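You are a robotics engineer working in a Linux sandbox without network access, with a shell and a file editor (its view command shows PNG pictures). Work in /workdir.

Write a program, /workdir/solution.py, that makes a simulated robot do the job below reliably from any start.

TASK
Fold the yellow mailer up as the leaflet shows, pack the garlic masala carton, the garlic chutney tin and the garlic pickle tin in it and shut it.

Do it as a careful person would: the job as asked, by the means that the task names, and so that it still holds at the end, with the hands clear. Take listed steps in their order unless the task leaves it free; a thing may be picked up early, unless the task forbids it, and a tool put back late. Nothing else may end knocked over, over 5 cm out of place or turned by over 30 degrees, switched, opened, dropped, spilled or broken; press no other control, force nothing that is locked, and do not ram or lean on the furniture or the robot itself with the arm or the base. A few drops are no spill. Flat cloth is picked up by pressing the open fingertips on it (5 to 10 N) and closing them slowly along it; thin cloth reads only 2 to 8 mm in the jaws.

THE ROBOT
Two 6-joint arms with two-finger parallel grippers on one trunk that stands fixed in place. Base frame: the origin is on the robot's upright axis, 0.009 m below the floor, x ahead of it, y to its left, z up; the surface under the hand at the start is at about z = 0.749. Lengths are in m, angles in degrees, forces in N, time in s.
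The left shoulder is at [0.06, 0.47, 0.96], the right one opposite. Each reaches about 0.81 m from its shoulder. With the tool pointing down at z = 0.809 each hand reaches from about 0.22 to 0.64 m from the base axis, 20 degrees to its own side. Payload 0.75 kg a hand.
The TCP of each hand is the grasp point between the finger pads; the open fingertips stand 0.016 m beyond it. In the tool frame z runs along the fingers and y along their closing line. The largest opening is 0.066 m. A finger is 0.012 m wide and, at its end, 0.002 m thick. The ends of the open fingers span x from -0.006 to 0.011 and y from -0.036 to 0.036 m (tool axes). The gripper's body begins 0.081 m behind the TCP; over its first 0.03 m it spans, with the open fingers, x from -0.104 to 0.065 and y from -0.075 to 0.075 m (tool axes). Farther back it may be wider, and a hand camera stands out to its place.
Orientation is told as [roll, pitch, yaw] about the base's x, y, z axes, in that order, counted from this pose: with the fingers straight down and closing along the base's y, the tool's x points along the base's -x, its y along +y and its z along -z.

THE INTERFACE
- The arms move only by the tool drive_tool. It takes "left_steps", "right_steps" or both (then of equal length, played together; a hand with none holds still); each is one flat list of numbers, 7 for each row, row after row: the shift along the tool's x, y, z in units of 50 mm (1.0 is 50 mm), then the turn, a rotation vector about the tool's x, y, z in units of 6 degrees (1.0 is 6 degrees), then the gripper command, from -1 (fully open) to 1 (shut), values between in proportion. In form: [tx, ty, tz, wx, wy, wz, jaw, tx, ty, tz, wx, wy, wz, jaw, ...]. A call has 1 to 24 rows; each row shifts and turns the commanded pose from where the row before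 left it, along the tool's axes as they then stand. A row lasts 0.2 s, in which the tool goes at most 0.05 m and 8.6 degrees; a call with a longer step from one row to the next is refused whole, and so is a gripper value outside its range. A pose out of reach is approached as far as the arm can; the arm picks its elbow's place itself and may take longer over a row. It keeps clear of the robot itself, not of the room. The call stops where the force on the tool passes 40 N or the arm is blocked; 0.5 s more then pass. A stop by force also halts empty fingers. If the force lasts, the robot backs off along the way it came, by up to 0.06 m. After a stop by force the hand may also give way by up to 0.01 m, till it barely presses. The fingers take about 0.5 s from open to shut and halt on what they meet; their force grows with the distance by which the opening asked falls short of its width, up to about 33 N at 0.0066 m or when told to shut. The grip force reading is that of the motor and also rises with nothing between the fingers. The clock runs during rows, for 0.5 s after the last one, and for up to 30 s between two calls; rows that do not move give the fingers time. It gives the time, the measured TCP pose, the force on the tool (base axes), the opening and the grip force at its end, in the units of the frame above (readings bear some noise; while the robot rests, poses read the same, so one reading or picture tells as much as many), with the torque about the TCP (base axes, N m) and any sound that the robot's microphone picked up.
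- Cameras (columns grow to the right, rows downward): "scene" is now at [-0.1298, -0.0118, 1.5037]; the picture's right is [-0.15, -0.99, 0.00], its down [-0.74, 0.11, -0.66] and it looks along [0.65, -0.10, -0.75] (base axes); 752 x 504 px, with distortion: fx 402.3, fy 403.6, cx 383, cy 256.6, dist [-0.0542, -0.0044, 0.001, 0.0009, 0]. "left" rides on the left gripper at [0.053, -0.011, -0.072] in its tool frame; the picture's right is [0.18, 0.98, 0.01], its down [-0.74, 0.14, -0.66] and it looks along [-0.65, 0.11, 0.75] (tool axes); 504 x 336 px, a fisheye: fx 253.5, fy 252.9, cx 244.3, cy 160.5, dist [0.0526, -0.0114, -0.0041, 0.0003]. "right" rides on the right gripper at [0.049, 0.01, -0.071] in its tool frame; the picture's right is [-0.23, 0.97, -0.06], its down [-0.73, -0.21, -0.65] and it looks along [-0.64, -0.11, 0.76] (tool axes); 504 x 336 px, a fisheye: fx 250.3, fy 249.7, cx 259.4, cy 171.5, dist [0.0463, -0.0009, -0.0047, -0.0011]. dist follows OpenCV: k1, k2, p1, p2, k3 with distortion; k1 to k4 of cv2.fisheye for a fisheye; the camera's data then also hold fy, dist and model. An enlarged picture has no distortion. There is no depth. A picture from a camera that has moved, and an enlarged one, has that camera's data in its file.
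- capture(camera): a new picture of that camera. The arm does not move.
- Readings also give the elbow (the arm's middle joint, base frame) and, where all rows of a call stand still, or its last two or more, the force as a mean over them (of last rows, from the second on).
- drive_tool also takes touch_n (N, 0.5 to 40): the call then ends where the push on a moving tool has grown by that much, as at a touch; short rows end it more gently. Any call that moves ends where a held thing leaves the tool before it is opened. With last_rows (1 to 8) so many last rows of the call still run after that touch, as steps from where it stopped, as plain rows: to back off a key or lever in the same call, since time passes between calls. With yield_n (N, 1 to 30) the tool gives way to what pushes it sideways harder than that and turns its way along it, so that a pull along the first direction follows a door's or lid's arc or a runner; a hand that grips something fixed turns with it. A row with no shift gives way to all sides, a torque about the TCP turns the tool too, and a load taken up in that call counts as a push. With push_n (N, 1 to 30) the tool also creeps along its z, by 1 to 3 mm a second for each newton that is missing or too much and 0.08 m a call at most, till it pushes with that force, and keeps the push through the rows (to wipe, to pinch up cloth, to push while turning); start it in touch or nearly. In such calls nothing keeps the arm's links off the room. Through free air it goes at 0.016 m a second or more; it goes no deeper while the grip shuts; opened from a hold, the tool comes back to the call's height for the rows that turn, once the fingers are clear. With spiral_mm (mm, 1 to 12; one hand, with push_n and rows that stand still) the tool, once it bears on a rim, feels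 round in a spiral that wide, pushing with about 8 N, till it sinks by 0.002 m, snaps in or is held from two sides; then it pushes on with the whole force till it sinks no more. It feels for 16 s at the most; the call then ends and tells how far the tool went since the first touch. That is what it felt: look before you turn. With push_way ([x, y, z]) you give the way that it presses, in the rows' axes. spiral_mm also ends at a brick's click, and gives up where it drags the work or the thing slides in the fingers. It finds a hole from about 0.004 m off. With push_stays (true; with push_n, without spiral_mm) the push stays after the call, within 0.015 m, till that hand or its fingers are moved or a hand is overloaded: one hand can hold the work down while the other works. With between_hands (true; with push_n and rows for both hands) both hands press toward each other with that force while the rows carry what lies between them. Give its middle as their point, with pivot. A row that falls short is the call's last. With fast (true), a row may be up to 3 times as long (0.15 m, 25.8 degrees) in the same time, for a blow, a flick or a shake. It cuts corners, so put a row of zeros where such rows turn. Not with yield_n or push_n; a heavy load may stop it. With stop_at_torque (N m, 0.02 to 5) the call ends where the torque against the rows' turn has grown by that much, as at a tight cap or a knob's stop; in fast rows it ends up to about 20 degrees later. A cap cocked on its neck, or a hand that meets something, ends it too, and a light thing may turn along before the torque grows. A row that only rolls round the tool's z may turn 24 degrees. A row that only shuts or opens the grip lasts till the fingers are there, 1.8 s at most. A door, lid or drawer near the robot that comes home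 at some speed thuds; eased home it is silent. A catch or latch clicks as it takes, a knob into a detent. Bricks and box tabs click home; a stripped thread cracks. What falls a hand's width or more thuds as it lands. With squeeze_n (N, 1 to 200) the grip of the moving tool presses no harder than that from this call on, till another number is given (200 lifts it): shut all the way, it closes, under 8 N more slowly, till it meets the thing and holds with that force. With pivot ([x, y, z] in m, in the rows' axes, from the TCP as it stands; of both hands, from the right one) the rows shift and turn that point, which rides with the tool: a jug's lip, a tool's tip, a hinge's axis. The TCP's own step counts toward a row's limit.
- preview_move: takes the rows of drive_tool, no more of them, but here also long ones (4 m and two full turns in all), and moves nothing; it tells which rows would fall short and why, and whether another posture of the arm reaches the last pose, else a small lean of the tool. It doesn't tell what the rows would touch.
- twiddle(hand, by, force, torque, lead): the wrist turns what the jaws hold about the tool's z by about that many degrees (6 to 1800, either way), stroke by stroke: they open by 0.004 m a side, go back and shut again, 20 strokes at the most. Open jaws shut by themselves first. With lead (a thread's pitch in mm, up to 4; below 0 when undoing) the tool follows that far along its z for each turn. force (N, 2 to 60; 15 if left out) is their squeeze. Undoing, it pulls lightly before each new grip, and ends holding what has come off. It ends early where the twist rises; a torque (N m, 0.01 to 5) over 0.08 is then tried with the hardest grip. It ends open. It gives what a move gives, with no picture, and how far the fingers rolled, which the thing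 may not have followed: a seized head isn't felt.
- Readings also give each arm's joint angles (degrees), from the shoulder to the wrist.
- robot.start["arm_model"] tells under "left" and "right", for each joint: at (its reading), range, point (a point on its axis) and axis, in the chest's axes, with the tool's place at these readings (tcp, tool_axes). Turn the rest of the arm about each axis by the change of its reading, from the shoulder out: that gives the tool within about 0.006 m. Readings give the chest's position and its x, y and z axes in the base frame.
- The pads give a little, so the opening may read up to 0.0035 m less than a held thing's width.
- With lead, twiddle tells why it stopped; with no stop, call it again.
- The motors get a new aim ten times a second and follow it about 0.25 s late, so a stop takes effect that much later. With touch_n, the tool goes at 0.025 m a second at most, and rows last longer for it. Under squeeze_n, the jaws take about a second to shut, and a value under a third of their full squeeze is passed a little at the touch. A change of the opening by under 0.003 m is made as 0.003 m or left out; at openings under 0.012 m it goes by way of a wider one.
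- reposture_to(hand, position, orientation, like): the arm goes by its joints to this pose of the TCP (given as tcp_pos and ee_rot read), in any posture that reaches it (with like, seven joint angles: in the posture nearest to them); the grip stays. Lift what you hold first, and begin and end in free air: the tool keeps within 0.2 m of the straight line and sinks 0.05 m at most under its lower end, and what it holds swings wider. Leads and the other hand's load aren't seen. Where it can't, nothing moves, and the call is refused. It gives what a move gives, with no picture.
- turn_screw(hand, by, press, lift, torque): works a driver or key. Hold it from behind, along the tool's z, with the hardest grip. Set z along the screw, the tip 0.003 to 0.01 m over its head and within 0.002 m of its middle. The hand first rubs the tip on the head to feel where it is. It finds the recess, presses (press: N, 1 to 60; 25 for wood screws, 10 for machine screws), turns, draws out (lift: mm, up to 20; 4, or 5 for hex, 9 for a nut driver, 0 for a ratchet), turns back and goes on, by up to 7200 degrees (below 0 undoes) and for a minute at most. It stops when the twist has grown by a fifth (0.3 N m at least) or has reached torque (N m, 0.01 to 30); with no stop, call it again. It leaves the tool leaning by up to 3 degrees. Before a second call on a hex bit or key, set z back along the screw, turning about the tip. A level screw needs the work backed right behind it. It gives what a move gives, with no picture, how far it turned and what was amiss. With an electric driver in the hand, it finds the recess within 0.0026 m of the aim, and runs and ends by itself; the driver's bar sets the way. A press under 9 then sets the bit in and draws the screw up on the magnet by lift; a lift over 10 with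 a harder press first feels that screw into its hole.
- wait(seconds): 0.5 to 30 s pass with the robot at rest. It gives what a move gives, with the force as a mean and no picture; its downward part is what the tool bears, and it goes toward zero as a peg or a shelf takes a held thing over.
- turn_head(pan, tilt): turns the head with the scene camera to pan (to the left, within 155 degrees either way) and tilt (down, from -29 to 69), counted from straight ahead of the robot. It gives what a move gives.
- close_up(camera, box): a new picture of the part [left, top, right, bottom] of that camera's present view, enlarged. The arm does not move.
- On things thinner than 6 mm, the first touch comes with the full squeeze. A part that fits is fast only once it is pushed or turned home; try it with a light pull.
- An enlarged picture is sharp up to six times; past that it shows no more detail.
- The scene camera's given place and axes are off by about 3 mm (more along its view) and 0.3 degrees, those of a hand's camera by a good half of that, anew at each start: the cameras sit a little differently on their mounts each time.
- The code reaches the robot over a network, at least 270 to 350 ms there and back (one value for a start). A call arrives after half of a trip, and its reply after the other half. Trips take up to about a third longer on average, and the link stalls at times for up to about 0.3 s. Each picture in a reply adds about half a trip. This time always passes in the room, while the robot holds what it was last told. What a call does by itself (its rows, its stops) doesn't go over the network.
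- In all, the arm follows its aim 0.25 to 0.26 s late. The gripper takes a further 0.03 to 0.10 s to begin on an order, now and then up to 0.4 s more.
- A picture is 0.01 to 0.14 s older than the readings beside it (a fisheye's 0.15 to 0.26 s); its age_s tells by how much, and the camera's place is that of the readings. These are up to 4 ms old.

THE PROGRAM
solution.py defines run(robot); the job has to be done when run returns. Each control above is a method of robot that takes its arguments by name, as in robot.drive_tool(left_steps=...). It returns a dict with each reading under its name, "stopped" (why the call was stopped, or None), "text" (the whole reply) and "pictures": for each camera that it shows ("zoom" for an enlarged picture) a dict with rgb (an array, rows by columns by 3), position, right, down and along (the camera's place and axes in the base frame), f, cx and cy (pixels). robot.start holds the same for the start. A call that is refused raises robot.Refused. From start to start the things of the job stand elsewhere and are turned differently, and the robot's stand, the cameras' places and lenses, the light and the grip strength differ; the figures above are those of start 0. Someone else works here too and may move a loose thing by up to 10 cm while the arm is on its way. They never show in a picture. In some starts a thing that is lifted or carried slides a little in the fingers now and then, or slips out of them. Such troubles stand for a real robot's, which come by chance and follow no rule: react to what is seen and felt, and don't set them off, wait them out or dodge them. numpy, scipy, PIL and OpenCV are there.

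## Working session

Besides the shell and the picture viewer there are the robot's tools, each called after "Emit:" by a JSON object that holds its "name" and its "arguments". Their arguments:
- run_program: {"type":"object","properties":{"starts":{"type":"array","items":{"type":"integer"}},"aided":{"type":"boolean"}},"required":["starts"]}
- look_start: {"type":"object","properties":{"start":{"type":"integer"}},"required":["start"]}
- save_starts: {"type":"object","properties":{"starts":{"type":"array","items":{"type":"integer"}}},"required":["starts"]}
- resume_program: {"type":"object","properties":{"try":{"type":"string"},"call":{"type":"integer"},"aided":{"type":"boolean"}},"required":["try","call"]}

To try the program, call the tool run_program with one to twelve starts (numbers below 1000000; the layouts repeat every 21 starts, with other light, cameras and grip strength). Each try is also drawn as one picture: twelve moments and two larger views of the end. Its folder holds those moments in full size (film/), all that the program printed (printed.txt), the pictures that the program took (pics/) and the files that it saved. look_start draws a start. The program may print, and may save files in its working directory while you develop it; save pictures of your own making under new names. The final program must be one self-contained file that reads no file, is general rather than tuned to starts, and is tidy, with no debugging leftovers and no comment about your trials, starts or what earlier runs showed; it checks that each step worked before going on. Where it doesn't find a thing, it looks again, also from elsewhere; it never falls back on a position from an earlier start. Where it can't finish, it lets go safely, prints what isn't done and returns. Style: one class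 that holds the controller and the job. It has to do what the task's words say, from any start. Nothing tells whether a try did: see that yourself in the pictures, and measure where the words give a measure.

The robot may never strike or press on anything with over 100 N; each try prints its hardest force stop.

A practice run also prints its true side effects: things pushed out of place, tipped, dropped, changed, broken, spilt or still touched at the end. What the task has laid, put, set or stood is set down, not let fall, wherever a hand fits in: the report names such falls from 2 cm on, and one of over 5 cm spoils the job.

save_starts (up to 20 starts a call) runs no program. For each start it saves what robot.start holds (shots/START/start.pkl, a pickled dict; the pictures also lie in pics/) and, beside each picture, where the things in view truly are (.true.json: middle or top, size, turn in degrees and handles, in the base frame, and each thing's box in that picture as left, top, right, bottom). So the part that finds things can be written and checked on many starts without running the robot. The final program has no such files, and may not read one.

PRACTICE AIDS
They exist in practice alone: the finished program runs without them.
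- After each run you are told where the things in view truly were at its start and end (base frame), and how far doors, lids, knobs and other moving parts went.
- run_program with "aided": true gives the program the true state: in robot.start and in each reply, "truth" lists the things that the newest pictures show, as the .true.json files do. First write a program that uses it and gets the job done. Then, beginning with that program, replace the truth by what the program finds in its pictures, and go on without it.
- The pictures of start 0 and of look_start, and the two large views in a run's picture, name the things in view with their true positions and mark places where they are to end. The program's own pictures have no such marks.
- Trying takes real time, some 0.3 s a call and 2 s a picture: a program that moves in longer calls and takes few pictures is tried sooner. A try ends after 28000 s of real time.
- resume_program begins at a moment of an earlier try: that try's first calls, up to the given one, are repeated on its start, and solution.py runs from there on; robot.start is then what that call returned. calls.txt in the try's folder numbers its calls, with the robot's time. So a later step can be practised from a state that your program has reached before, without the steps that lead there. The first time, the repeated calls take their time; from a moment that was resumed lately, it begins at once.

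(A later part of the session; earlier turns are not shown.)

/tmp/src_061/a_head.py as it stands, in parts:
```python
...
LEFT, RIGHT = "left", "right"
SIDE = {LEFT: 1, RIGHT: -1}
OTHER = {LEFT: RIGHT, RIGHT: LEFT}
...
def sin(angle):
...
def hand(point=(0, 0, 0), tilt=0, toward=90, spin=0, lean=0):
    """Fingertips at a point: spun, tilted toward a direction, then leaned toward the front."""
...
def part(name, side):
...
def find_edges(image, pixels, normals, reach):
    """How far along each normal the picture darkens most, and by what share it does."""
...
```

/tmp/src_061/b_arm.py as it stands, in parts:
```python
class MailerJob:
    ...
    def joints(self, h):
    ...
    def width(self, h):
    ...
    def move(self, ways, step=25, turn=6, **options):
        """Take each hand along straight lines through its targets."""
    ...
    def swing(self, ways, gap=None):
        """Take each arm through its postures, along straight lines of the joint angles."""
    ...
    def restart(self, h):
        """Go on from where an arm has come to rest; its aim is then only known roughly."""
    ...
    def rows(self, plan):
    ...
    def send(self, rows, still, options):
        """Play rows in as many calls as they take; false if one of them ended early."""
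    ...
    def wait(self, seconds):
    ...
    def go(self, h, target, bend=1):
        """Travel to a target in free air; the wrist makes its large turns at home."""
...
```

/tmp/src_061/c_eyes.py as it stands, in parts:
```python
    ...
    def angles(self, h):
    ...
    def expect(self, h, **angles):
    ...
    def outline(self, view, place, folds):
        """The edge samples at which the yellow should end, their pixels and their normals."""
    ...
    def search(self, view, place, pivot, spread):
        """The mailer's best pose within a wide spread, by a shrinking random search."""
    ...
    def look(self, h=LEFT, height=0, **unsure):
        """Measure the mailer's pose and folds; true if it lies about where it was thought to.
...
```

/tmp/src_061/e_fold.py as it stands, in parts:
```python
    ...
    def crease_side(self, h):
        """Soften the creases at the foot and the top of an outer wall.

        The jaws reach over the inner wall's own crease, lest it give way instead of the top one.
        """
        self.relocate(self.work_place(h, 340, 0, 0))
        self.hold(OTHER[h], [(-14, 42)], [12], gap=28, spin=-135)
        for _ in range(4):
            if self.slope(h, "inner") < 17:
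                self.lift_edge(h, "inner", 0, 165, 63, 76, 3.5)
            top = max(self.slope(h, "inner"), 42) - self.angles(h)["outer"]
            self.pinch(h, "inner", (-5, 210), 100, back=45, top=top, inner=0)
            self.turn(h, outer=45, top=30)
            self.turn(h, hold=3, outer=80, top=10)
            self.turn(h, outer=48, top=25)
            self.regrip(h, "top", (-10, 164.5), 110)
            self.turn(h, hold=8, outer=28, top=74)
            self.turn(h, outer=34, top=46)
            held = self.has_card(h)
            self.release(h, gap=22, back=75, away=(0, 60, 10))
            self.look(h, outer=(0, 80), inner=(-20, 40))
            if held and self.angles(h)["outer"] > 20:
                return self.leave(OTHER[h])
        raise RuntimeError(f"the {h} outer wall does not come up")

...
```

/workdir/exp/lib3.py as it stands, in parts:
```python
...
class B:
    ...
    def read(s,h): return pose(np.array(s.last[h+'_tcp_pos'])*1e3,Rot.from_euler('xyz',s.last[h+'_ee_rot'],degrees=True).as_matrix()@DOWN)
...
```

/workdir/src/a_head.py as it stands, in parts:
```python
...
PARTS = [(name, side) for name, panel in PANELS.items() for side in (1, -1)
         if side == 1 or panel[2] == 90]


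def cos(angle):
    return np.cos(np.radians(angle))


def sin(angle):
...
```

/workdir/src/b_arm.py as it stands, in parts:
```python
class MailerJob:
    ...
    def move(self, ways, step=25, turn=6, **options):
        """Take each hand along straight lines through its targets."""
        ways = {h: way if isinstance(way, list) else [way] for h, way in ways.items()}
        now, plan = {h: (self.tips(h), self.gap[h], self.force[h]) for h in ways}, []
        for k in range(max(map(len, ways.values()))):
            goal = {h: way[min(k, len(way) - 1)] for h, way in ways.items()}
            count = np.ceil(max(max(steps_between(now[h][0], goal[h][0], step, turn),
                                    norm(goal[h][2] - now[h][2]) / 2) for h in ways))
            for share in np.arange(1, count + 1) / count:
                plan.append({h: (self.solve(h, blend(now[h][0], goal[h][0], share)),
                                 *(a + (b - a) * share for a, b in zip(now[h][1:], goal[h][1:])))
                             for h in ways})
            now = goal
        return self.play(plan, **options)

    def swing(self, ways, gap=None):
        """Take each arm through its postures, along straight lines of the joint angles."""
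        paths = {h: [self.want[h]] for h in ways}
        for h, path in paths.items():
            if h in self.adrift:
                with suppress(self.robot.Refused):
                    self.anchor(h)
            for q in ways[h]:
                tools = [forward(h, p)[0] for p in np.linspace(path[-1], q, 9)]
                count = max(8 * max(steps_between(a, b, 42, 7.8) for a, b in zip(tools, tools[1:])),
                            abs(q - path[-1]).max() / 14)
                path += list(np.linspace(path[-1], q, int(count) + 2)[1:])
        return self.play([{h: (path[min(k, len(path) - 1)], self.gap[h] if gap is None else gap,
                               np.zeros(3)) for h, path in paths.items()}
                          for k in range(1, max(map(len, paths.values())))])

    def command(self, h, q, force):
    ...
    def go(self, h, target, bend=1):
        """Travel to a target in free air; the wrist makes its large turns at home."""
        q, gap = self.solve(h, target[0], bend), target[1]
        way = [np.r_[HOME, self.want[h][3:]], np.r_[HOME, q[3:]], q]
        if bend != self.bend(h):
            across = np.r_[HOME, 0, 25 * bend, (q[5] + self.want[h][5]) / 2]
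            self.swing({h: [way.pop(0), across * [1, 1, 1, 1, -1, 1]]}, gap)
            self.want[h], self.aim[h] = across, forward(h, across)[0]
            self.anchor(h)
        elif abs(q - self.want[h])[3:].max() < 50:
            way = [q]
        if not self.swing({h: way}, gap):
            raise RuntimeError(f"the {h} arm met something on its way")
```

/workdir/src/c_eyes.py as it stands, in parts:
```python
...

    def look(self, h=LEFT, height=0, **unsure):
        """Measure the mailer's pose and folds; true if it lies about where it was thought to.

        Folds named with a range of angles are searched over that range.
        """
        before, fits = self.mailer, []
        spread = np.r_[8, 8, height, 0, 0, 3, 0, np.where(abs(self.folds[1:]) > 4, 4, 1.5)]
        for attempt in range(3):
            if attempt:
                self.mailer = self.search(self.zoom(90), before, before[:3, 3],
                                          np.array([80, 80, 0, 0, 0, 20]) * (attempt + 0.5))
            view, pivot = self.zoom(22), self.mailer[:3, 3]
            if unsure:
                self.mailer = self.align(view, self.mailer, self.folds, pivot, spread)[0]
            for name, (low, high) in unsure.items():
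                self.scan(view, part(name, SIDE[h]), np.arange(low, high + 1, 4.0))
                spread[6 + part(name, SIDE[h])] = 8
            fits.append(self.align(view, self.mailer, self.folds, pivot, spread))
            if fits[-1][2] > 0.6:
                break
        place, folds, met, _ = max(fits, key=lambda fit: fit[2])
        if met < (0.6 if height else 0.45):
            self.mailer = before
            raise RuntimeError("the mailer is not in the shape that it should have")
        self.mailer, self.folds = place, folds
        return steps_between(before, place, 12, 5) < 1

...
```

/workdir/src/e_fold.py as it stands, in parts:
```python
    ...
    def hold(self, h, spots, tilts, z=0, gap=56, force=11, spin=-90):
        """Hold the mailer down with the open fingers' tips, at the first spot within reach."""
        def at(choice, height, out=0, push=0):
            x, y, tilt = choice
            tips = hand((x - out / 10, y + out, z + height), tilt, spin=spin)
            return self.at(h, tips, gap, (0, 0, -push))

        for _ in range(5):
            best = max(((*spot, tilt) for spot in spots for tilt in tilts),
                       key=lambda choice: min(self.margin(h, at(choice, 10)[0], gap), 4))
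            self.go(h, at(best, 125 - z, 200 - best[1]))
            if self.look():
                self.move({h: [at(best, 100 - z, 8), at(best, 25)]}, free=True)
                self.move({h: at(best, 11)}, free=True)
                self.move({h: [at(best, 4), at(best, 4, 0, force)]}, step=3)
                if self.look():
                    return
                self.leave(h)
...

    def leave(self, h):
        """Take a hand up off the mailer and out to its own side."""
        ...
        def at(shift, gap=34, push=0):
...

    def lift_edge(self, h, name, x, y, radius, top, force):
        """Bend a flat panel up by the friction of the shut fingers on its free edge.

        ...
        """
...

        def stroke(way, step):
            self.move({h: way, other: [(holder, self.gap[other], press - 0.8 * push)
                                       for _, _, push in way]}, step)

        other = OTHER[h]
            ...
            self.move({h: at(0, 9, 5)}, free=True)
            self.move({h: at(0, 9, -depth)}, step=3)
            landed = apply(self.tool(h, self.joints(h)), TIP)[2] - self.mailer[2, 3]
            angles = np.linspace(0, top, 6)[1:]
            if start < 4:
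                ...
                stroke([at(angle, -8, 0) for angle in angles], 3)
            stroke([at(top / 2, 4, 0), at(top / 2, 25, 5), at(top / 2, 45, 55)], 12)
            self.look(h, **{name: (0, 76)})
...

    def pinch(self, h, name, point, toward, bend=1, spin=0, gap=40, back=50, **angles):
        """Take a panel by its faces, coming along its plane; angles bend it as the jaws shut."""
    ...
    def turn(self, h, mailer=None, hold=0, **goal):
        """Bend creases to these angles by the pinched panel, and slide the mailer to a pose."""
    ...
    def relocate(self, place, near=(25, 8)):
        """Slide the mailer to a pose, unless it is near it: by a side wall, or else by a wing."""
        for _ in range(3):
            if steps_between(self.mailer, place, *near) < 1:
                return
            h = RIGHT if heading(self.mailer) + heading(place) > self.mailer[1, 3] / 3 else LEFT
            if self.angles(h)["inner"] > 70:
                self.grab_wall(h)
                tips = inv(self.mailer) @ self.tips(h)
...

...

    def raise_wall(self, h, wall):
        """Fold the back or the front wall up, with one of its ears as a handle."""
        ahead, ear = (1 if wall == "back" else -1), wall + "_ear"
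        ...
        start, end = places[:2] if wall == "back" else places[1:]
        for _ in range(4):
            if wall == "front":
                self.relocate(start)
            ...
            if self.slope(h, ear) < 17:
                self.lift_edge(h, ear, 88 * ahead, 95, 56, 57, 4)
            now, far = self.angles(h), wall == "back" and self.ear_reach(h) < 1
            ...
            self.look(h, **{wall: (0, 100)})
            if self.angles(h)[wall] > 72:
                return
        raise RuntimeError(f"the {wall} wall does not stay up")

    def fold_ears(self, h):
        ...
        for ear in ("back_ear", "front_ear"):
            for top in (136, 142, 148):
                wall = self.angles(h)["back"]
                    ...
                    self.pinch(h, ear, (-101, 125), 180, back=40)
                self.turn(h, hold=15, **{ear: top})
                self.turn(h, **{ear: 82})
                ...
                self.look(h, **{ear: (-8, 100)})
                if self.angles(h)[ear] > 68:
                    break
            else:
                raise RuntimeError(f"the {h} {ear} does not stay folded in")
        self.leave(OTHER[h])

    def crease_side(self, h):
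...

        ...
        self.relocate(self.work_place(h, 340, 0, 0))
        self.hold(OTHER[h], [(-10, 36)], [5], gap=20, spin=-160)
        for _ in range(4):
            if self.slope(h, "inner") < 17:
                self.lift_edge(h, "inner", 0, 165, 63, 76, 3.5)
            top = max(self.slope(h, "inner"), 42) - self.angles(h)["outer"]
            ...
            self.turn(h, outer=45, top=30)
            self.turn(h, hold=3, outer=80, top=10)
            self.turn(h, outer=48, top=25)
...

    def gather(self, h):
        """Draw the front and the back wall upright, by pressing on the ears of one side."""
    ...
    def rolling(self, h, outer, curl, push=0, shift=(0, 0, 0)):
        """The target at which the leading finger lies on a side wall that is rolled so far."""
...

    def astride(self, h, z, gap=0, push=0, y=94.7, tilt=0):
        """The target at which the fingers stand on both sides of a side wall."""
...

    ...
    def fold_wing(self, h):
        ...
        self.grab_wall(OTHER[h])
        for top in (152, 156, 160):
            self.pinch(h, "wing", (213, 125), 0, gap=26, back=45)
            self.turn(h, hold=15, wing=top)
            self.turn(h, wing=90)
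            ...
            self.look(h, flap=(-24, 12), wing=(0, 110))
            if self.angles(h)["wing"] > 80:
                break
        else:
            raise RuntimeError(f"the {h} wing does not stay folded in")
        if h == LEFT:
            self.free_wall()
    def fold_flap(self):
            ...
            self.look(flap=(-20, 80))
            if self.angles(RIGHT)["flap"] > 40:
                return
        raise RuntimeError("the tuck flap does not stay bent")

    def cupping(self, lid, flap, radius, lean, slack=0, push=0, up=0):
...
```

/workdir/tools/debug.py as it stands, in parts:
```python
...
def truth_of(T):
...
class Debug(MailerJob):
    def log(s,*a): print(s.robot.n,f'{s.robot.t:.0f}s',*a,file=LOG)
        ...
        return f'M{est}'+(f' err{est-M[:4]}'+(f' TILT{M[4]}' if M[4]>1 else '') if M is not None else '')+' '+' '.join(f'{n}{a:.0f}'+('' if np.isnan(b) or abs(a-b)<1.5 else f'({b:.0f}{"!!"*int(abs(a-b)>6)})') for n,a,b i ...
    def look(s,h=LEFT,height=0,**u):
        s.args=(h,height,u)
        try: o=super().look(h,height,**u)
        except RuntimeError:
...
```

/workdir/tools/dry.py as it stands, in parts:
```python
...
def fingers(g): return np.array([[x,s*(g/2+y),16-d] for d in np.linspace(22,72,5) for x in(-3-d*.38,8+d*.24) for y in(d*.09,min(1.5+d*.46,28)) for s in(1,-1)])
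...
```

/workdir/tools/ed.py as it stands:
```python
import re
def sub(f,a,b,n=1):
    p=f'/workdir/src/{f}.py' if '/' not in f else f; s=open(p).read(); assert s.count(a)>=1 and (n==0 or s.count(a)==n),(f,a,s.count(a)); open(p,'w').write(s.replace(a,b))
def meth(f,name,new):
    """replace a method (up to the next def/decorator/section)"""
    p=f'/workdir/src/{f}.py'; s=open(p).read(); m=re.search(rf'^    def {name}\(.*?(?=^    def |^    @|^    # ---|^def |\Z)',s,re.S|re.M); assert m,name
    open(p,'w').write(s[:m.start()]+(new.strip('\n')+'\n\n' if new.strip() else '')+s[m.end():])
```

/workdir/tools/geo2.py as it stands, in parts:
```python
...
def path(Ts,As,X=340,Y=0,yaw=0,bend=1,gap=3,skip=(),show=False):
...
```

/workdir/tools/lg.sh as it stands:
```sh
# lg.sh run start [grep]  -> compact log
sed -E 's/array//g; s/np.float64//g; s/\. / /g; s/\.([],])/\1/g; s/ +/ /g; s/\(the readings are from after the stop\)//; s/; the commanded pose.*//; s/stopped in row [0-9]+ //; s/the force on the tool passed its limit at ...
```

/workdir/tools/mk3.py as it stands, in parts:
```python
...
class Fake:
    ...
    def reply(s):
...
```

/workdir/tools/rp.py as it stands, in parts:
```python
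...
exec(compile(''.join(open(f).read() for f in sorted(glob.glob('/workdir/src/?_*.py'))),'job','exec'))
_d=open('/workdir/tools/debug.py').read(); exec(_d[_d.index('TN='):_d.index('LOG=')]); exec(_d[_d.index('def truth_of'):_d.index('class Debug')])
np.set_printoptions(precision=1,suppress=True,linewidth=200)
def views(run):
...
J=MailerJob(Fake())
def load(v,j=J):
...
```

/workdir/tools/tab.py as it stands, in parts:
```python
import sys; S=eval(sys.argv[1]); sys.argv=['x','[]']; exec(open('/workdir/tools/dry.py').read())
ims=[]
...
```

Emit:
{"name": "resume_program", "arguments": {"try": "061_start33", "call": 339, "aided": true}}

```text
start 33: the program ran to its end; ended at 1313 s after 301 calls; force stops 16, the hardest at 49 N; side effects: none; picture: runs/063_start33/film.png
truly, at the start (base frame, m): yellow mailer middle [0.27, -0.109, 0.742], turned -80.0 degrees; garlic masala carton middle [0.569, -0.23, 0.751], turned 175.0 degrees; yellow mailer inside top [0.274, -0.108, 0.744], turned -80.0 degrees; garlic chutney tin middle [0.322, 0.317, 0.751], turned -57.0 degrees; garlic pickle tin middle [0.439, -0.326, 0.752], turned -16.0 degrees; yellow mailer left back ear middle [0.339, 0.028, 0.742], turned to 0.0 degrees (shut 90.0, open 0.0); yellow mailer left lid wing middle [0.433, 0.034, 0.742], turned to 0.0 degrees (shut 90.0, open 0.0); yellow mailer left wall top middle [0.241, 0.054, 0.742], turned to 0.0 degrees (shut 90.0, open 0.0); yellow mailer left outer wall middle [0.247, 0.019, 0.742], turned to 0.0 degrees (shut 90.0, open 0.0); yellow mailer left inner wall middle [0.234, 0.087, 0.742], turned to 0.0 degrees (shut 90.0, open 0.0); yellow mailer back wall middle [0.362, -0.092, 0.742], turned to -0.0 degrees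 (shut 90.0, open 0.0); yellow mailer lid middle [0.452, -0.075, 0.742], turned to -0.0 degrees (shut 90.0, open 0.0); yellow mailer right inner wall middle [0.306, -0.304, 0.742], turned to 0.0 degrees (shut 90.0, open 0.0); yellow mailer left front ear middle [0.158, -0.005, 0.742], turned to -0.0 degrees (shut 90.0, open 0.0); yellow mailer right wall top middle [0.3, -0.271, 0.742], turned to 0.0 degrees (shut 90.0, open 0.0); yellow mailer right back ear middle [0.383, -0.212, 0.742], turned to 0.0 degrees (shut 90.0, open 0.0)
truly, at the end (base frame, m): yellow mailer middle [0.34, -0.037, 0.742], turned -82.0 degrees; garlic masala carton middle [0.567, -0.397, 0.751], turned 175.0 degrees; yellow mailer inside top [0.344, -0.036, 0.744], turned -82.0 degrees; garlic chutney tin middle [0.437, 0.419, 0.751], turned -57.0 degrees; garlic pickle tin middle [0.446, -0.381, 0.752], turned -16.0 degrees; yellow mailer right lid wing middle [0.42, -0.137, 0.866], turned to 0.2 degrees (shut 90.0, open 0.0); yellow mailer right wall top middle [0.354, -0.131, 0.805], turned to 88.6 degrees (shut 90.0, open 0.0); yellow mailer right front ear middle [0.321, -0.136, 0.772], turned to 89.6 degrees (shut 90.0, open 0.0); yellow mailer right outer wall middle [0.355, -0.134, 0.774], turned to 89.6 degrees (shut 90.0, open 0.0); yellow mailer right inner wall middle [0.354, -0.127, 0.774], turned to 90.8 degrees (shut 90.0, open 0.0); yellow mailer right back ear middle [0.388, -0.126, 0.773], turned to 89.5 degrees (shut 90.0, open 0.0); yellow mailer left inner wall middle [0.318, 0.116, 0.788], turned to 43.4 degrees (shut 90.0, open 0.0); yellow mailer tuck flap middle [0.406, -0.027, 0.953], turned to -0.0 degrees (shut 90.0, open 0.0); yellow mailer left wall top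 middle [0.316, 0.123, 0.756], turned to 54.6 degrees (shut 90.0, open 0.0); yellow mailer left lid wing middle [0.388, 0.082, 0.866], turned to -0.7 degrees (shut 90.0, open 0.0); yellow mailer lid middle [0.404, -0.028, 0.865], turned to -0.4 degrees (shut 90.0, open 0.0)
truly, parts that move: yellow mailer left back ear turns from 90 (shut) to 0 (open) degrees: 0 at the start, -4.6 to 133.9 on the way, 79.4 at the end; yellow mailer left lid wing turns from 90 (shut) to 0 (open) degrees: 0 at the start, -0.7 to 0 on the way, -0.7 at the end; yellow mailer left wall top turns from 90 (shut) to 0 (open) degrees: 0 at the start, -1 to 104.2 on the way, 54.6 at the end; yellow mailer left outer wall turns from 90 (shut) to 0 (open) degrees: 0 at the start, -1.9 to 74 on the way, 9.2 at the end; yellow mailer left inner wall turns from 90 (shut) to 0 (open) degrees: 0 at the start, -0.1 to 81.9 on the way, 43.4 at the end; yellow mailer back wall turns from 90 (shut) to 0 (open) degrees: -0 at the start, -0 to 143.2 on the way, 88.8 at the end; yellow mailer lid turns from 90 (shut) to 0 (open) degrees: -0 at the start, -8.7 to 0.1 on the way, -0.4 at the end; yellow mailer right inner wall turns from 90 (shut) to 0 (open) degrees: 0 at the start, -0.1 to 100.9 on the way, 90.8 at the end
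```

```bash
cd /workdir && export OMP_NUM_THREADS=1 && python tools/tr.py 063_start33 'crease_side' 'Lo|Lt|Li' | head -75 | cut -c1-150; W=200 bash tools/lg.sh 063 33 'look crease_side:[0-9]+ '
```

```text
341 6.hold:10.go:11 r w19.8 off[-0.6 5.7 3. ] F9 M [0 0 0 0]
342 6.hold:11.look:11  M [0 0 0 0]
344 6.hold:12 r w19.8 off[-1.3 1.2 -0.6] F11 M [0 0 0 0]
346 6.hold:13 r w19.8 off[-0.7 2. 1.3] F4 M [0 0 0 0]
348 6.hold:14 r w19.2 off[-2.1 -0.3 -2.1] F16 M [0 0 0 0]
349 6.hold:15.look:11  M [0 0 0 0]
352 9.lift_edge:17.go: l w0.0 off[4.2 -9. 11.8] F8 M [0 0 0 0]
354 9.lift_edge:18 l w0.0 off[6.7 -9.7 12.8] F9 M [0 0 0 0]
356 9.lift_edge:19 l w0.0 off[6.4 -9.5 9. ] F4 M [0 0 0 0]
358 9.lift_edge:20 l w0.0 off[1.6 -5.7 3.5] F4 M [0 0 0 0]
360 9.lift_edge:24.str l w0.0 off[-2.5 -0.7 0.6] F13 r w19.9 off[-2. -0.2 -2. ] F17 M [0 0 0 0]
362 9.lift_edge:25.str l w0.0 off[-7.3 -13. 3. ] F8 r w19.9 off[-2. -0.2 -2. ] F17 M [0 0 0 0]
365 9.lift_edge:26.str l w0.0 off[-5.6 -6.2 2.2] F8 r w19.6 off[-2.1 -0.2 -2. ] F17 M [0 0 0 0]
367 9.lift_edge:31.str l w0.0 off[-4.2 2.2 -1.6] F9 r w18.9 off[-2.4 -0.6 -2.1] F15 M [0 0 0 0]
368 9.lift_edge:32.loo  M [0 0 0 0]
371 9.lift_edge:17.go: l w0.0 off[-4.8 7.8 -9.6] F4 M [0 0 0 0]
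373 9.lift_edge:18 l w0.0 off[-6.2 7.8 -10.4] F7 M [0 0 0 0]
375 9.lift_edge:19 l w0.0 off[-2. 3.1 -4.4] F6 M [0 0 0 0]
377 9.lift_edge:20 l w0.0 off[-0.2 0.9 1. ] F21 M [0 0 0 0]
379 9.lift_edge:24.str l w0.0 off[-0.1 7.4 1.1] F36 r w19.9 off[-1.9 -0.2 -2.1] F18 M [0 0 0 0]
381 9.lift_edge:25.str l w0.0 off[0.5 0.9 -2.7] F9 r w20.8 off[-2. -0.2 -2. ] F18 M [ 0 -1  1  0]
384 9.lift_edge:26.str l w0.0 off[0.5 -2.8 1.2] F13 r w19.6 off[-2.2 -0.8 -2.1] F17 M [ 0 -1  1  0] Lt7 Li73
386 9.lift_edge:31.str l w0.0 off[-1.2 2.5 -2.7] F8 r w19.1 off[-2.5 -1.1 -2. ] F16 M [ 0 -1  1  0] Li36
387 9.lift_edge:32.loo  M [ 0 -1  1  0] Li36
391 11.pinch:10.go:11 l w40.0 off[0.1 -0.7 -0.7] F4 M [ 0 -1  1  0] Li36
393 11.pinch:11 l w40.0 off[-0.4 -0.7 -0.2] F7 M [ 0 -1  1  0] Li36
395 11.pinch:12 l w40.0 off[-0.9 -0.8 -0.9] F7 M [ 0 -1  1  0] Li36
397 11.pinch:13 l w7.9 off[0.5 -0.5 -2. ] F8 M [ 0 -1  1  0] Li36
399 11.pinch:14 l w1.9 off[0.1 0.3 -2.7] F11 M [ 0 -1  0  0] Lo3 Li39
401 12.turn:13 l w1.9 off[-1.2 5.4 -6. ] F10 M [-1 -1  1  0] Lo40 Lt2 Li34
403 13.turn:13 l w2.2 off[-0.5 5.5 -2.2] F16 M [ 0 -1  1  0] Lo74 Li22
406 14.turn:13 l w1.9 off[-0.8 4.3 -4.8] F7 M [ 0 -1  1  0] Lo44 Li31
408 15.regrip:5 l w16.1 off[-0.1 4.1 -4.6] F11 M [ 0 -1  1  0] Lo41 Li32
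410 15.regrip:6 l w16.1 off[1.7 4.1 -3.6] F6 M [ 0 -1  1  0] Lo40 Li34
412 15.regrip:7 l w9.2 off[1.3 1.3 -1.5] F8 M [ 0 -1  1  0] Lo46 Li34
414 15.regrip:8 l w3.6 off[1.3 1.1 -1.6] F7 M [ 0 -1  1  0] Lo49 Lt2 Li29
416 16.turn:13 l w3.6 off[1.1 0.5 0.2] F9 M [ 0 -1  1  0] Lo29 Lt51 Li29
418 17.turn:13 l w3.6 off[1.2 0.9 -0.3] F11 M [ 0 -1  1  0] Lo18 Lt64 Li29
420 18.turn:13 l w3.6 off[1.1 0.6 0.1] F10 M [ 0 -1  1  0] Lo8 Lt76 Li29
423 19.turn:13 l w3.3 off[1.1 1.6 -1.8] F3 M [ 0 -1  1  0] Lo33 Lt54 Li24
425 20.turn:13 l w2.9 off[1.2 2.6 -2.6] F11 M [ 0 -1  1  0] Lo52 Lt44 Li17
428 21.turn:13 l w2.7 off[1.1 1.3 -2.4] F12 M [ 0 -1  1  0] Lo32 Lt50 Li16
430 23.release:1 l w21.7 off[0.8 2.1 -3. ] F11 M [ 0 -1  1  0] Lo27 Lt44 Li28
432 23.release:2 l w21.7 off[0.1 0.4 -2.4] F7 M [ 0 -1  1  0] Lt44 Li28
434 23.release:3 l w21.7 off[-1.4 -1.1 -0.7] F9 M [ 0 -1  1  0] Lt44 Li28
435 24.look:11  M [ 0 -1  1  0] Lt44 Li28
437 26.leave:4 r w19.8 off[-3.7 -2.6 -3.4] F9 M [-2 -3  1  0] Lt44 Li28
439 26.leave:5 r w19.8 off[1. 2.2 -0.3] F9 M [-2 -3  1  0] Lo27 Lt44 Li28
435 962s look crease_side:24 True met0.75 M[329.4 -2.8 745.1 1.3] err[-3.6 3.2 3.1 0.3] b88 f89 Lbe80 Rbe90 Lfe82(81) Rfe86(90) Lo27 Ro91 Lt60(44!!) Rt94(89) Li12(28!!) Ri96(91)
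```

```bash
cd /workdir && export OMP_NUM_THREADS=1 && python tools/tr.py 063_start33 'roll_side' 'Lo|Lt|Li' | head -16 | cut -c1-150; sed -n '311,316p' runs/061_start33/calls.txt | cut -c1-300; ls runs/061_start33; grep -n reposture runs/061_start33/calls.txt | cut -c1-60 | head -30
```

```text
441 4.hold:10.go:11 r w39.8 off[2.2 -0.3 3.3] F8 M [0 0 0 0] Lo27 Lt44 Li28
442 4.hold:11.look:11  M [0 0 0 0] Lo27 Lt44 Li28
444 4.hold:12 r w39.8 off[0.1 -1.4 -0. ] F9 M [0 0 0 0] Lt44 Li28
446 4.hold:13 r w39.8 off[-0.8 0.2 -0.8] F4 M [0 0 0 0] Lt44 Li28
448 4.hold:14 r w39.8 off[-1.9 0.1 -2. ] F10 M [0 0 0 0] Lt44 Li28
449 4.hold:15.look:11  M [0 0 0 0] Lt44 Li28
452 11.go:11 l w61.6 off[-2. -1.1 -0.1] F3 M [0 0 0 0] Lt44 Li28
454 12 l w61.6 off[-0.6 1.3 0. ] F8 M [0 0 0 0] Lo27 Lt44 Li28
457 15 l w59.1 off[0. 0. 0.] F5 M [ 7 -8 -2  0] Lo36 Lt85 Li38 !! stopped in row 10 (left hand): the force on the tool passed 
459 19.close_wall:10 l w46.4 off[0. 0. 0.] F5 M [  8 -10  -2   0] Lo35 Lt80 Li43 !! stopped in row 5 (left hand): the force on the tool passed i
461 19.close_wall:12.r l w0.3 off[0. 0. 0.] F1 M [ 12 -15  -2   0] Lo33 Lt74 Li51 !! stopped in row 17 (left hand): the force on the tool passed 
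463 19.close_wall:18.r l w0.1 off[0. 0. 0.] F3 M [ 12 -15  -2   0] Lo35 Lt74 Li52 !! stopped in row 17 (left hand): the force on the tool passed 
465 19.close_wall:19.r l w0.1 off[0. 0. 0.] F3 M [ 12 -15  -2   0] Lo36 Lt73 Li52 !! stopped in row 20 (left hand): the force on the tool passed 
467 19.close_wall:20.r l w0.4 off[0. 0. 0.] F3 M [ 13 -16  -2   0] Lo35 Lt73 Li52 !! stopped in row 20 (left hand): the force on the tool passed 
469 19.close_wall:18.r l w0.1 off[0. 0. 0.] F3 M [ 13 -16  -2   0] Lo36 Lt73 Li52 !! stopped in row 17 (left hand): the force on the tool passed 
471 19.close_wall:19.r l w0.1 off[0. 0. 0.] F4 M [ 13 -17  -2   0] Lo36 Lt73 Li52 !! stopped in row 17 (left hand): the force on the tool passed 
311 743.3 s drive_tool
312 749.1 s drive_tool
313 755.2 s drive_tool
314 756.3 s drive_tool
315 758.2 s drive_tool
316 759.9 s drive_tool
calls.txt
film
film.png
log.txt
pics
printed.txt
solution.py
state_0.pkl
state_1.pkl
state_10.pkl
state_11.pkl
state_12.pkl
state_13.pkl
state_2.pkl
state_3.pkl
state_4.pkl
state_5.pkl
state_6.pkl
state_7.pkl
state_8.pkl
state_9.pkl
views.pkl
1:1 0.9 s reposture_to
2:2 2.1 s reposture_to
121:121 217.1 s reposture_to
144:144 286.5 s reposture_to
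187:187 398.0 s reposture_to
204:204 453.9 s reposture_to
230:230 526.7 s reposture_to
247:247 581.2 s reposture_to
328:328 784.8 s reposture_to
357:357 853.1 s reposture_to
368:368 875.8 s reposture_to
491:491 1208.3 s reposture_to
569:569 1389.4 s reposture_to
583:583 1415.8 s reposture_to
614:614 1472.7 s reposture_toException ignored on flushing sys.stdout:
BrokenPipeError: [Errno 32] Broken pipe
```

```bash
cd /workdir; for d in runs/060_* runs/061_*; do a=$(grep -E "STEP rolling" $d/log.txt | head -1 | cut -d' ' -f1); b=$(grep -E "STEP raising the .* outer" $d/log.txt | tail -1 | cut -d' ' -f1); c=$(grep -E "STEP rolling" $d/log.txt | sed -n 2p | cut -d' ' -f1); [ -z "$a" ] && continue; echo "$d roll1 $a-$b: stops $(awk -v a=$a -v b=$b '$1>a && $1<=b && /held thing/{printf "%s ",$1}' $d/log.txt) | crease2 $b-$c anchors $(awk -v a=$b -v b=$c '$1>a && $1<=b && /reposture/{printf "%s ",$1}' $d/calls.txt) lifts $(awk -v a=$b -v b=$c '$1>a && $1<=b && /look.*lift_edge/{printf "%s ",$1}' $d/log.txt)"; done; grep -rh "held thing" runs/0[345]*/printed.txt runs/0[345]*/log.txt 2>/dev/null | cut -c1-260 | sort -u | head -5
```

```text
runs/060_start21 roll1 295-331: stops  | crease2 331-369 anchors  lifts 348 
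runs/060_start22 roll1 322-363: stops  | crease2 363-400 anchors  lifts 380 
runs/060_start27 roll1 315-349: stops  | crease2 349-387 anchors  lifts 366 
runs/060_start28 roll1 294-334: stops  | crease2 334-372 anchors  lifts 351 
runs/060_start29 roll1 314-350: stops  | crease2 350-417 anchors  lifts 367 377 387 397 
runs/060_start30 roll1 296-342: stops  | crease2 342-380 anchors  lifts 359 
runs/060_start31 roll1 286-321: stops  | crease2 321-378 anchors  lifts 337 347 357 
runs/061_start25 roll1 286-352: stops  | crease2 352-392 anchors  lifts 369 
runs/061_start26 roll1 287-323: stops  | crease2 323-363 anchors  lifts 340 
runs/061_start32 roll1 298-367: stops  | crease2 367-407 anchors  lifts 384 
runs/061_start33 roll1 301-339: stops 313  | crease2 339-391 anchors 357 368  lifts 356 367 
runs/061_start34 roll1 317-364: stops  | crease2 364-404 anchors  lifts 381 
runs/061_start35 roll1 354-390: stops  | crease2 390-430 anchors  lifts 407 
runs/061_start36 roll1 296-330: stops  | crease2 330-370 anchors  lifts 347 
runs/061_start44 roll1 300-337: stops 312  | crease2 337-378 anchors 355  lifts 354 
  ! ['stopped in row 3 (right hand): the held thing left the tool; the commanded pose is now the measured one']
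124   !! raise_wall:17.pinch:13 stopped in row 2 (left hand): the held thing left the tool; the commanded pose is now the measured one None clock: 222.9
322   !! roll_side:18 stopped in row 24 (left hand): the held thing left the tool; the commanded pose is now the measured one None clock: 752.5
360   !! roll_side:18 stopped in row 24 (right hand): the held thing left the tool; the commanded pose is now the measured one None clock: 834.9
391   !! roll_side:18 stopped in row 23 (left hand): the held thing left the tool; the commanded pose is now the measured one None clock: 866.6
```

```bash
cd /workdir; for d in runs/05[1-9]_* runs/06[01]_*; do [ -f $d/log.txt ] && grep -E "force on the tool|blocked|out of reach" $d/log.txt | head -3 | sed -E "s|^|${d#runs/} |; s/stopped in row [0-9]+ //; s/the force on the tool passed its limit at//; s/\(the readings.*//; s/; the commanded.*//" | cut -c1-150; done
```

```text
051_start0 428   !! pack:23 (left hand):  45 N 
051_start0 439   !! pack:7.take:7.go:14 (right hand): the arm was blocked (hand on something outside)
051_start14 126   !! raise_wall:13.lift_edge:13 (left hand):  40 N 
053_start11 332   !! roll_side:39 (left hand):  51 N 
053_start11 333   !! roll_side:23 (left hand):  53 N 
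053_start11 334   !! roll_side:25 (left hand):  40 N 
053_start14 331   !! roll_side:39 (left hand):  51 N 
053_start14 332   !! roll_side:23 (left hand):  49 N 
053_start14 333   !! roll_side:25 (left hand):  43 N 
053_start5 293   !! roll_side:39 (right hand):  56 N 
053_start5 294   !! roll_side:23 (right hand):  42 N 
053_start5 295   !! roll_side:25 (right hand):  40 N 
054_start5 418   !! roll_side:39 (left hand):  48 N 
055_start5 419   !! roll_side:19.close_wall:15 (left hand):  46 N 
060_start22 501   !! fold_wing:1.relocate:7.grab_wall:9 None None right hand out of reach, approached as far as the arm can: row 2 (row 2: the arm wou
060_start22 502   !! fold_wing:1.relocate:7.grab_wall:9 None None right hand out of reach, approached as far as the arm can: row 1 (row 1: the arm wou
060_start22 503   !! fold_wing:1.relocate:7.grab_wall:9 None None right hand out of reach, approached as far as the arm can: row 1 (row 1: the arm wou
060_start23 99   !! make_room:5.set_aside:21.take:9 None None right hand out of reach, approached as far as the arm can: row 9 (row 9: joint 6 at its 
060_start23 100   !! make_room:5.set_aside:21.take:9 None None right hand out of reach, approached as far as the arm can: row 15 (row 15: joint 6 at i
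060_start28 402   !! roll_side:26.hold:14 (right hand):  40 N 
061_start33 427   !! roll_side:32 (left hand):  45 N 
061_start33 428   !! roll_side:19.close_wall:10 (left hand):  70 N 
061_start33 429   !! roll_side:19.close_wall:12.rock:1 (left hand):  44 N 
061_start35 110   !! raise_wall:13.lift_edge:24.stroke:1 (left hand):  40 N 
```

```bash
cd /workdir && export OMP_NUM_THREADS=1 && cp /tmp/src_061/e_fold.py src/e_fold.py && python - <<'E'
import sys; sys.path.insert(0,'tools')
from ed import *
# --- arms
sub('b_arm','''            if h in self.adrift:
                with suppress(self.robot.Refused):
''','''            if h in self.adrift:
                self.droop[h] = np.zeros(6)
                self.restart(h)
                with suppress(self.robot.Refused):
''')
sub('b_arm','''        return self.play(plan, **options)
''','''        self.play(plan, **options)
''')
sub('b_arm','''        return self.play([{h: (path[min(k, len(path) - 1)], self.gap[h] if gap is None else gap,
                               np.zeros(3)) for h, path in paths.items()}
                          for k in range(1, max(map(len, paths.values())))])
''','''        self.play([{h: (path[min(k, len(path) - 1)], self.gap[h] if gap is None else gap,
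                        np.zeros(3)) for h, path in paths.items()}
                   for k in range(1, max(map(len, paths.values())))])
''')
meth('b_arm','play','''
    def play(self, plan, still=0, free=False, firm=False, **options):
        """Drive through a plan of (joints, opening, force).

        With free, the plan ends in free air, and the joints' droop is learnt from it. With firm,
        a stop by force is no mishap. A call that ends early resets the aim of both arms.
        """
        hands = list(plan[0])
        for _ in range(4):
            if self.send(self.rows(plan), still, options):
                break
            holders = {h: (self.want[h], self.gap[h], self.force[h])
                       for h in SIDE if self.force[h].any()}
            for h in SIDE:
                self.restart(h)
            if self.reply["stopped"] and "held thing" not in self.reply["text"]:
                if firm:
                    return
                raise RuntimeError(f"the {hands[0]} hand has met something")
            off = [sum(norm(row[h][0] - self.want[h]) for h in hands) for row in plan]
            plan = [{**holders, **row} for row in plan[np.argmin(off) + 1:] or plan[-1:]]
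        for h in hands:
            lag = self.joints(h) - self.want[h]
            if abs(lag).max() > 25:
                raise RuntimeError(f"the {h} arm does not follow")
            if free:
                lag[3::2] *= sin(self.want[h][4]) ** 2
                self.droop[h] = np.clip(self.droop[h] + 0.7 * np.clip(lag, -1, 1), -1.5, 1.5)
                if abs(lag[:3]).max() > 1.2:
                    self.adrift.add(h)
''')
sub('b_arm','''        if not self.swing({h: way}, gap):
            raise RuntimeError(f"the {h} arm met something on its way")''','''        self.swing({h: way}, gap)''')
# --- folds
f='e_fold'
sub(f,'at(best, 4, 0, force)]}, step=3)','at(best, 4, 0, force)]}, step=3, firm=True)')
sub(f,'for _, _, push in way]}, step)','for _, _, push in way]}, step, firm=True)')
sub(f,'at(0, 9, -depth)}, step=3)','at(0, 9, -depth)}, step=3, firm=True)')
sub(f,'def lift_edge(self, h, name, x, y, radius, top, force):','def lift_edge(self, h, name, x, y, radius, force):')
sub(f,'angles = np.linspace(0, top, 6)[1:]','angles = np.linspace(0, 57, 6)[1:]')
sub(f,'stroke([at(top / 2, 4, 0), at(top / 2, 25, 5), at(top / 2, 45, 55)], 12)','stroke([at(29, 4, 0), at(29, 25, 5), at(29, 45, 55)], 12)')
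sub(f,'95, 56, 57, 4)','95, 56, 4)')
sub(f,'165, 63, 76, 3.5)','165, 63, 3.5)')
sub(f,'[(-14, 42)], [12], gap=28, spin=-135','[(-10, 36)], [5], gap=20, spin=-160')
sub(f,'self.turn(h, hold=3, outer=80, top=10)','self.turn(h, hold=6, outer=86, top=10)')
sub(f,'''            if self.angles(h)["inner"] > 70:
''','''            if self.rolled(h):
''')
sub(f,'''    def raise_wall(self, h, wall):
''','''    def attempts(self, h, name, least, count=3):
        """Count the attempts at a fold, until it is seen to stay bent by the least angle."""
        for attempt in range(count):
            if self.angles(h)[name] < least:
                yield attempt
        if self.angles(h)[name] < least:
            raise RuntimeError(f"the {name.replace('_', ' ')} panel does not stay folded")

    def raise_wall(self, h, wall):
''')
sub(f,'''        for _ in range(4):
            if wall == "front":''','''        for _ in self.attempts(h, wall, 72, 4):
            if wall == "front":''')
sub(f,'''            if self.angles(h)[wall] > 72:
                return
        raise RuntimeError(f"the {wall} wall does not stay up")
''','')
sub(f,'for top in (136, 142, 148):','for attempt in self.attempts(h, ear, 68):')
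sub(f,'self.turn(h, hold=15, **{ear: top})','self.turn(h, hold=15, **{ear: 136 + 6 * attempt})')
sub(f,'''                if self.angles(h)[ear] > 68:
                    break
            else:
                raise RuntimeError(f"the {h} {ear} does not stay folded in")
''','')
sub(f,'for top in (152, 156, 160):','for attempt in self.attempts(h, "wing", 80):')
sub(f,'wing=top)','wing=152 + 4 * attempt)')
sub(f,'''            if self.angles(h)["wing"] > 80:
                break
        else:
            raise RuntimeError(f"the {h} wing does not stay folded in")
''','')
sub(f,'''        for _ in range(3):
            self.pinch(RIGHT, "flap"''','''        for _ in self.attempts(RIGHT, "flap", 40):
            self.pinch(RIGHT, "flap"''')
sub(f,'''            if self.angles(RIGHT)["flap"] > 40:
                return
        raise RuntimeError("the tuck flap does not stay bent")
''','')
sub(f,'''    def astride(self''','''    def push_over(self, h):
        """Push a side wall up with the leading finger, and curl it in between the fingers."""
        now = self.angles(h)
        start = min(now["outer"], 90), min(now["top"] + now["inner"], 150), 0
        far, near = ((0, 40, 50), (0, 25, 0)) if sum(start) < 125 else ((0, 8, 100), (0, 7, 12))
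        self.go(h, self.rolling(h, *start, far))
        self.move({h: self.rolling(h, *start, near)}, free=True)
        stages = np.maximum(start, [start, (70, 56, 1), (84, 70, 1.5), (88, 88, 2), (89, 105, 3),
                                    (90, 125, 3), (90, 145, 2), (90, 168, 0)])
        self.move({h: [self.rolling(h, *stage) for a, b in zip(stages, stages[1:])
                       for stage in np.linspace(a, b, 4)]}, step=6)
        self.expect(h, outer=90, top=90, inner=90, back=89, front=89, back_ear=90, front_ear=90)

    def astride(self''')
meth(f,'close_wall','''
    def close_wall(self, h, clicks):
        """Squeeze a rolled wall flat and work its tabs home, till so many clicks are heard.

        Rocking the hand shifts the inner wall up or down against the outer one.
        """
        def rock(*stages, **options):
            self.move({h: [self.astride(h, z, 0, push, tilt=tilt) for z, push, tilt in stages]},
                      step=2, turn=1.5, still=3, **options)

        self.move({h: self.astride(h, 14)}, still=4, squeeze_n=8)
        rock((14, 0, 0), squeeze_n=200)
        for z in range(17, 23):
            if self.width(h) > 11:
                rock((z, 0, 7), (12, 4, 0))
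        for push, tilt in [(8, 5), (8, 8)] + [(5, 12)] * 7:
            rock((11, push, tilt), squeeze_n=8)
            rock((11, push, tilt), squeeze_n=200)
            rock((11, push, -5))
            if self.clicks >= clicks:
                break
        rock((11, 5, 0))
''')
meth(f,'roll_side','''
    def rolled(self, h):
        now = self.angles(h)
        return now["outer"] > 80 and now["top"] + now["inner"] > 160

    def roll_side(self, h):
        """Roll a side wall up and in over the ears, till its tabs click into the base."""
        other, clicks = OTHER[h], self.clicks + 2
        if self.rolled(other):
            self.hold(other, [(-25, 95)], [14], 62.5, gap=40, force=6)
        else:
            self.go(other, self.at(other, hand((-15, 200, 125), 5, spin=-90), 60))
            self.look()
            self.gather(other)
        for _ in range(3):
            stayed = self.rolled(h)
            self.push_over(h)
            self.close_wall(h, clicks)
            locked = stayed or self.clicks >= clicks
            if locked:
                self.leave(other)
            self.move({h: self.astride(h, 12, 36, y=90)}, still=2)
            self.move({h: self.astride(h, 80, 36, y=90)})
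            self.leave(h)
            self.look(h, outer=(10, 90), inner=(2, 90))
            if locked:
                break
        if not (locked and self.rolled(h)):
            raise RuntimeError(f"the {h} inner wall's tabs do not click home")
        self.hold(h, [(-25, 93)], [1], 62.5, gap=40, force=19)
        self.wait(4)
        self.leave(h)
        self.look()
''')
E
python - <<'E'
import pickle,glob,numpy as np
np.set_printoptions(precision=2,suppress=True,linewidth=200)
D=np.array([[pickle.load(open(f,'rb'))['droop'][h] for h in('left','right')] for f in glob.glob('/workdir/runs/061_*/state_*.pkl')]).reshape(-1,6)
print(D.mean(0),D.std(0))
E
cat > tools/scans.py <<'E'
"""scan of locked sides on recorded views"""
exec(open('/workdir/tools/rp.py').read())
for d in sorted(sum([glob.glob(f'/workdir/runs/{r}') for r in sys.argv[1:]],[])):
    run=d.split('/')[-1]; log=open(d+'/log.txt').read(); steps=[(int(m[1]),m[2]) for m in re.finditer(r'^(\d+) \d+s STEP (.*)',log,re.M)]; o=run
    for v in views(run):
        if v['cam']=='zoom' and re.search(r'roll_side:(26.hold:11|30).look',v['where']):
            h=LEFT if 'left' in [s for n,s in steps if n<v['n']][-1] else RIGHT
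            view=load(v); J.zoom=lambda b:view; J.look(h,outer=(10,90),inner=(2,90)); a=J.angles(h); M,F,G=truth_of(v['truth'])
            o+=f" | o{a['outer']:.0f} t{a['top']:.0f} i{a['inner']:.0f} ({F[part('top',SIDE[h])]:.0f}) {'' if J.rolled(h) else 'OPEN'}"
    print(o)
E
python tools/scans.py '060_*' '061_*' '062_*'
```

```text
[ 0.03  0.07  0.09 -0.   -0.14  0.01] [0.18 0.34 0.42 0.2  0.29 0.18]
060_start21 | o89 t92 i16 (83) OPEN | o89 t91 i18 (80) OPEN
060_start22 | o89 t92 i20 (81) OPEN | o89 t91 i13 (79) OPEN
060_start23
060_start27 | o89 t92 i15 (80) OPEN | o89 t92 i14 (81) OPEN
060_start28 | o89 t91 i19 (79) OPEN | o89 t91 i17 (79) OPEN
060_start29 | o89 t91 i17 (82) OPEN | o89 t91 i13 (80) OPEN
060_start30 | o89 t91 i14 (78) OPEN | o89 t92 i14 (80) OPEN
060_start31 | o89 t91 i13 (82) OPEN | o89 t91 i10 (84) OPEN
061_start25 | o89 t91 i11 (74) OPEN | o89 t90 i11 (78) OPEN | o89 t91 i12 (79) OPEN
061_start26 | o89 t91 i13 (80) OPEN | o88 t91 i14 (84) OPEN
061_start32 | o89 t90 i8 (75) OPEN | o89 t90 i8 (80) OPEN | o89 t90 i13 (81) OPEN
061_start33 | o89 t90 i9 (80) OPEN | o92 t91 i15 (41) OPEN | o47 t83 i22 (36) OPEN | o47 t89 i17 (36) OPEN | o48 t88 i16 (36) OPEN | o15 t79 i30 (nan) OPEN | o14 t87 i24 (nan) OPEN | o15 t80 i30 (nan) OPEN | o17 t79 i30 (nan) OPEN | o10 t79 i23 (44) OPEN
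061_start34 | o89 t91 i12 (78) OPEN | o89 t90 i15 (80) OPEN
061_start35 | o89 t92 i14 (83) OPEN | o89 t91 i16 (79) OPEN
061_start36 | o89 t90 i9 (78) OPEN | o89 t91 i17 (79) OPEN
061_start44 | o89 t91 i11 (80) OPEN | o89 t91 i14 (80) OPEN
062_start33 | o92 t91 i15 (42) OPEN
```

```bash
cd /workdir && export OMP_NUM_THREADS=1 && python - <<'E'
import sys; sys.path.insert(0,'tools')
from ed import *
meth('c_eyes','scan','''
    def scan(self, view, h, shapes):
        """Of these sets of fold angles, take the one whose edges the picture shows best."""
        def score(shape):
            self.expect(h, **shape)
            _, pixels, normals = self.outline(view, self.mailer, self.folds)
            offsets, contrast = find_edges(view["yellow"], pixels, normals, 5)
            return (np.clip(contrast / 0.08 - 0.5, 0, 1) * (1 - (offsets / 6) ** 2) - 0.45).sum()

        self.expect(h, **max(shapes, key=score))
''')
sub('c_eyes','def look(self, h=LEFT, height=0, **unsure):','def look(self, h=LEFT, *choices, height=0, **unsure):')
sub('c_eyes','''        Folds named with a range of angles are searched over that range.
        """
        before, fits = self.mailer, []
''','''        Each choice is a list of shapes to pick from; so is a fold named with a range of angles.
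        """
        before, fits = self.mailer, []
        choices += tuple([{name: angle} for angle in range(low, high + 1, 4)]
                         for name, (low, high) in unsure.items())
''')
sub('c_eyes','''            if unsure:
''','''            if choices:
''')
sub('c_eyes','''            for name, (low, high) in unsure.items():
                self.scan(view, part(name, SIDE[h]), np.arange(low, high + 1, 4.0))
                spread[6 + part(name, SIDE[h])] = 8
''','''            for shapes in choices:
                self.scan(view, h, shapes)
                spread[[6 + part(name, SIDE[h]) for name in shapes[0]]] = 8
''')
sub('a_head','''         if side == 1 or panel[2] == 90]
''','''         if side == 1 or panel[2] == 90]

# A side wall is either rolled in or has sprung back some way.
SIDE_SHAPES = [dict(outer=90, top=90, inner=90)] + [
    dict(outer=outer, top=curl / 2, inner=curl / 2)
    for outer in range(0, 66, 5) for curl in range(0, 125, 8)]
''')
sub('e_fold','self.look(h, outer=(10, 90), inner=(2, 90))','self.look(h, SIDE_SHAPES)')
sub('/workdir/tools/scans.py','J.look(h,outer=(10,90),inner=(2,90))','J.look(h,SIDE_SHAPES)')
sub('/workdir/tools/debug.py','def look(s,h=LEFT,height=0,**u):','def look(s,h=LEFT,*c,height=0,**u):')
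sub('/workdir/tools/debug.py','super().look(h,height,**u)','super().look(h,*c,height=height,**u)')
sub('/workdir/tools/dry.py','def look(s,h=LEFT,height=0,**u):','def look(s,h=LEFT,*c,height=0,**u):')
E
time python tools/scans.py '060_*' '061_*' '062_*'
```

```text
060_start21 | o89 t85 i88 (83)  | o89 t94 i94 (80) 
060_start22 | o89 t93 i94 (81)  | o89 t94 i96 (79) 
060_start23
060_start27 | o89 t87 i89 (80)  | o89 t94 i96 (81) 
060_start28 | o89 t87 i89 (79)  | o89 t94 i93 (79) 
060_start29 | o89 t87 i89 (82)  | o89 t94 i96 (80) 
060_start30 | o89 t86 i89 (78)  | o89 t93 i94 (80) 
060_start31 | o89 t93 i95 (82)  | o89 t94 i95 (84) 
061_start25 | o89 t88 i90 (74)  | o89 t88 i90 (78)  | o89 t95 i95 (79) 
061_start26 | o89 t93 i95 (80)  | o88 t95 i96 (84) 
061_start32 | o89 t93 i95 (75)  | o89 t88 i90 (80)  | o89 t95 i96 (81) 
061_start33 | o89 t93 i94 (80)  | o50 t51 i59 (41) OPEN | o49 t50 i58 (36) OPEN | o48 t52 i57 (36) OPEN | o49 t50 i58 (36) OPEN | o19 t52 i53 (nan) OPEN | o18 t52 i56 (nan) OPEN | o19 t52 i53 (nan) OPEN | o21 t52 i54 (nan) OPEN | o15 t52 i47 (44) OPEN
061_start34 | o89 t87 i90 (78)  | o89 t94 i94 (80) 
061_start35 | o89 t93 i95 (83)  | o89 t93 i95 (79) 
061_start36 | o89 t93 i94 (78)  | o89 t95 i95 (79) 
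061_start44 | o89 t93 i94 (80)  | o89 t93 i94 (80) 
062_start33 | o50 t52 i59 (42) OPEN
real	1m46.046s
user	1m44.283s
sys	0m0.534s
```

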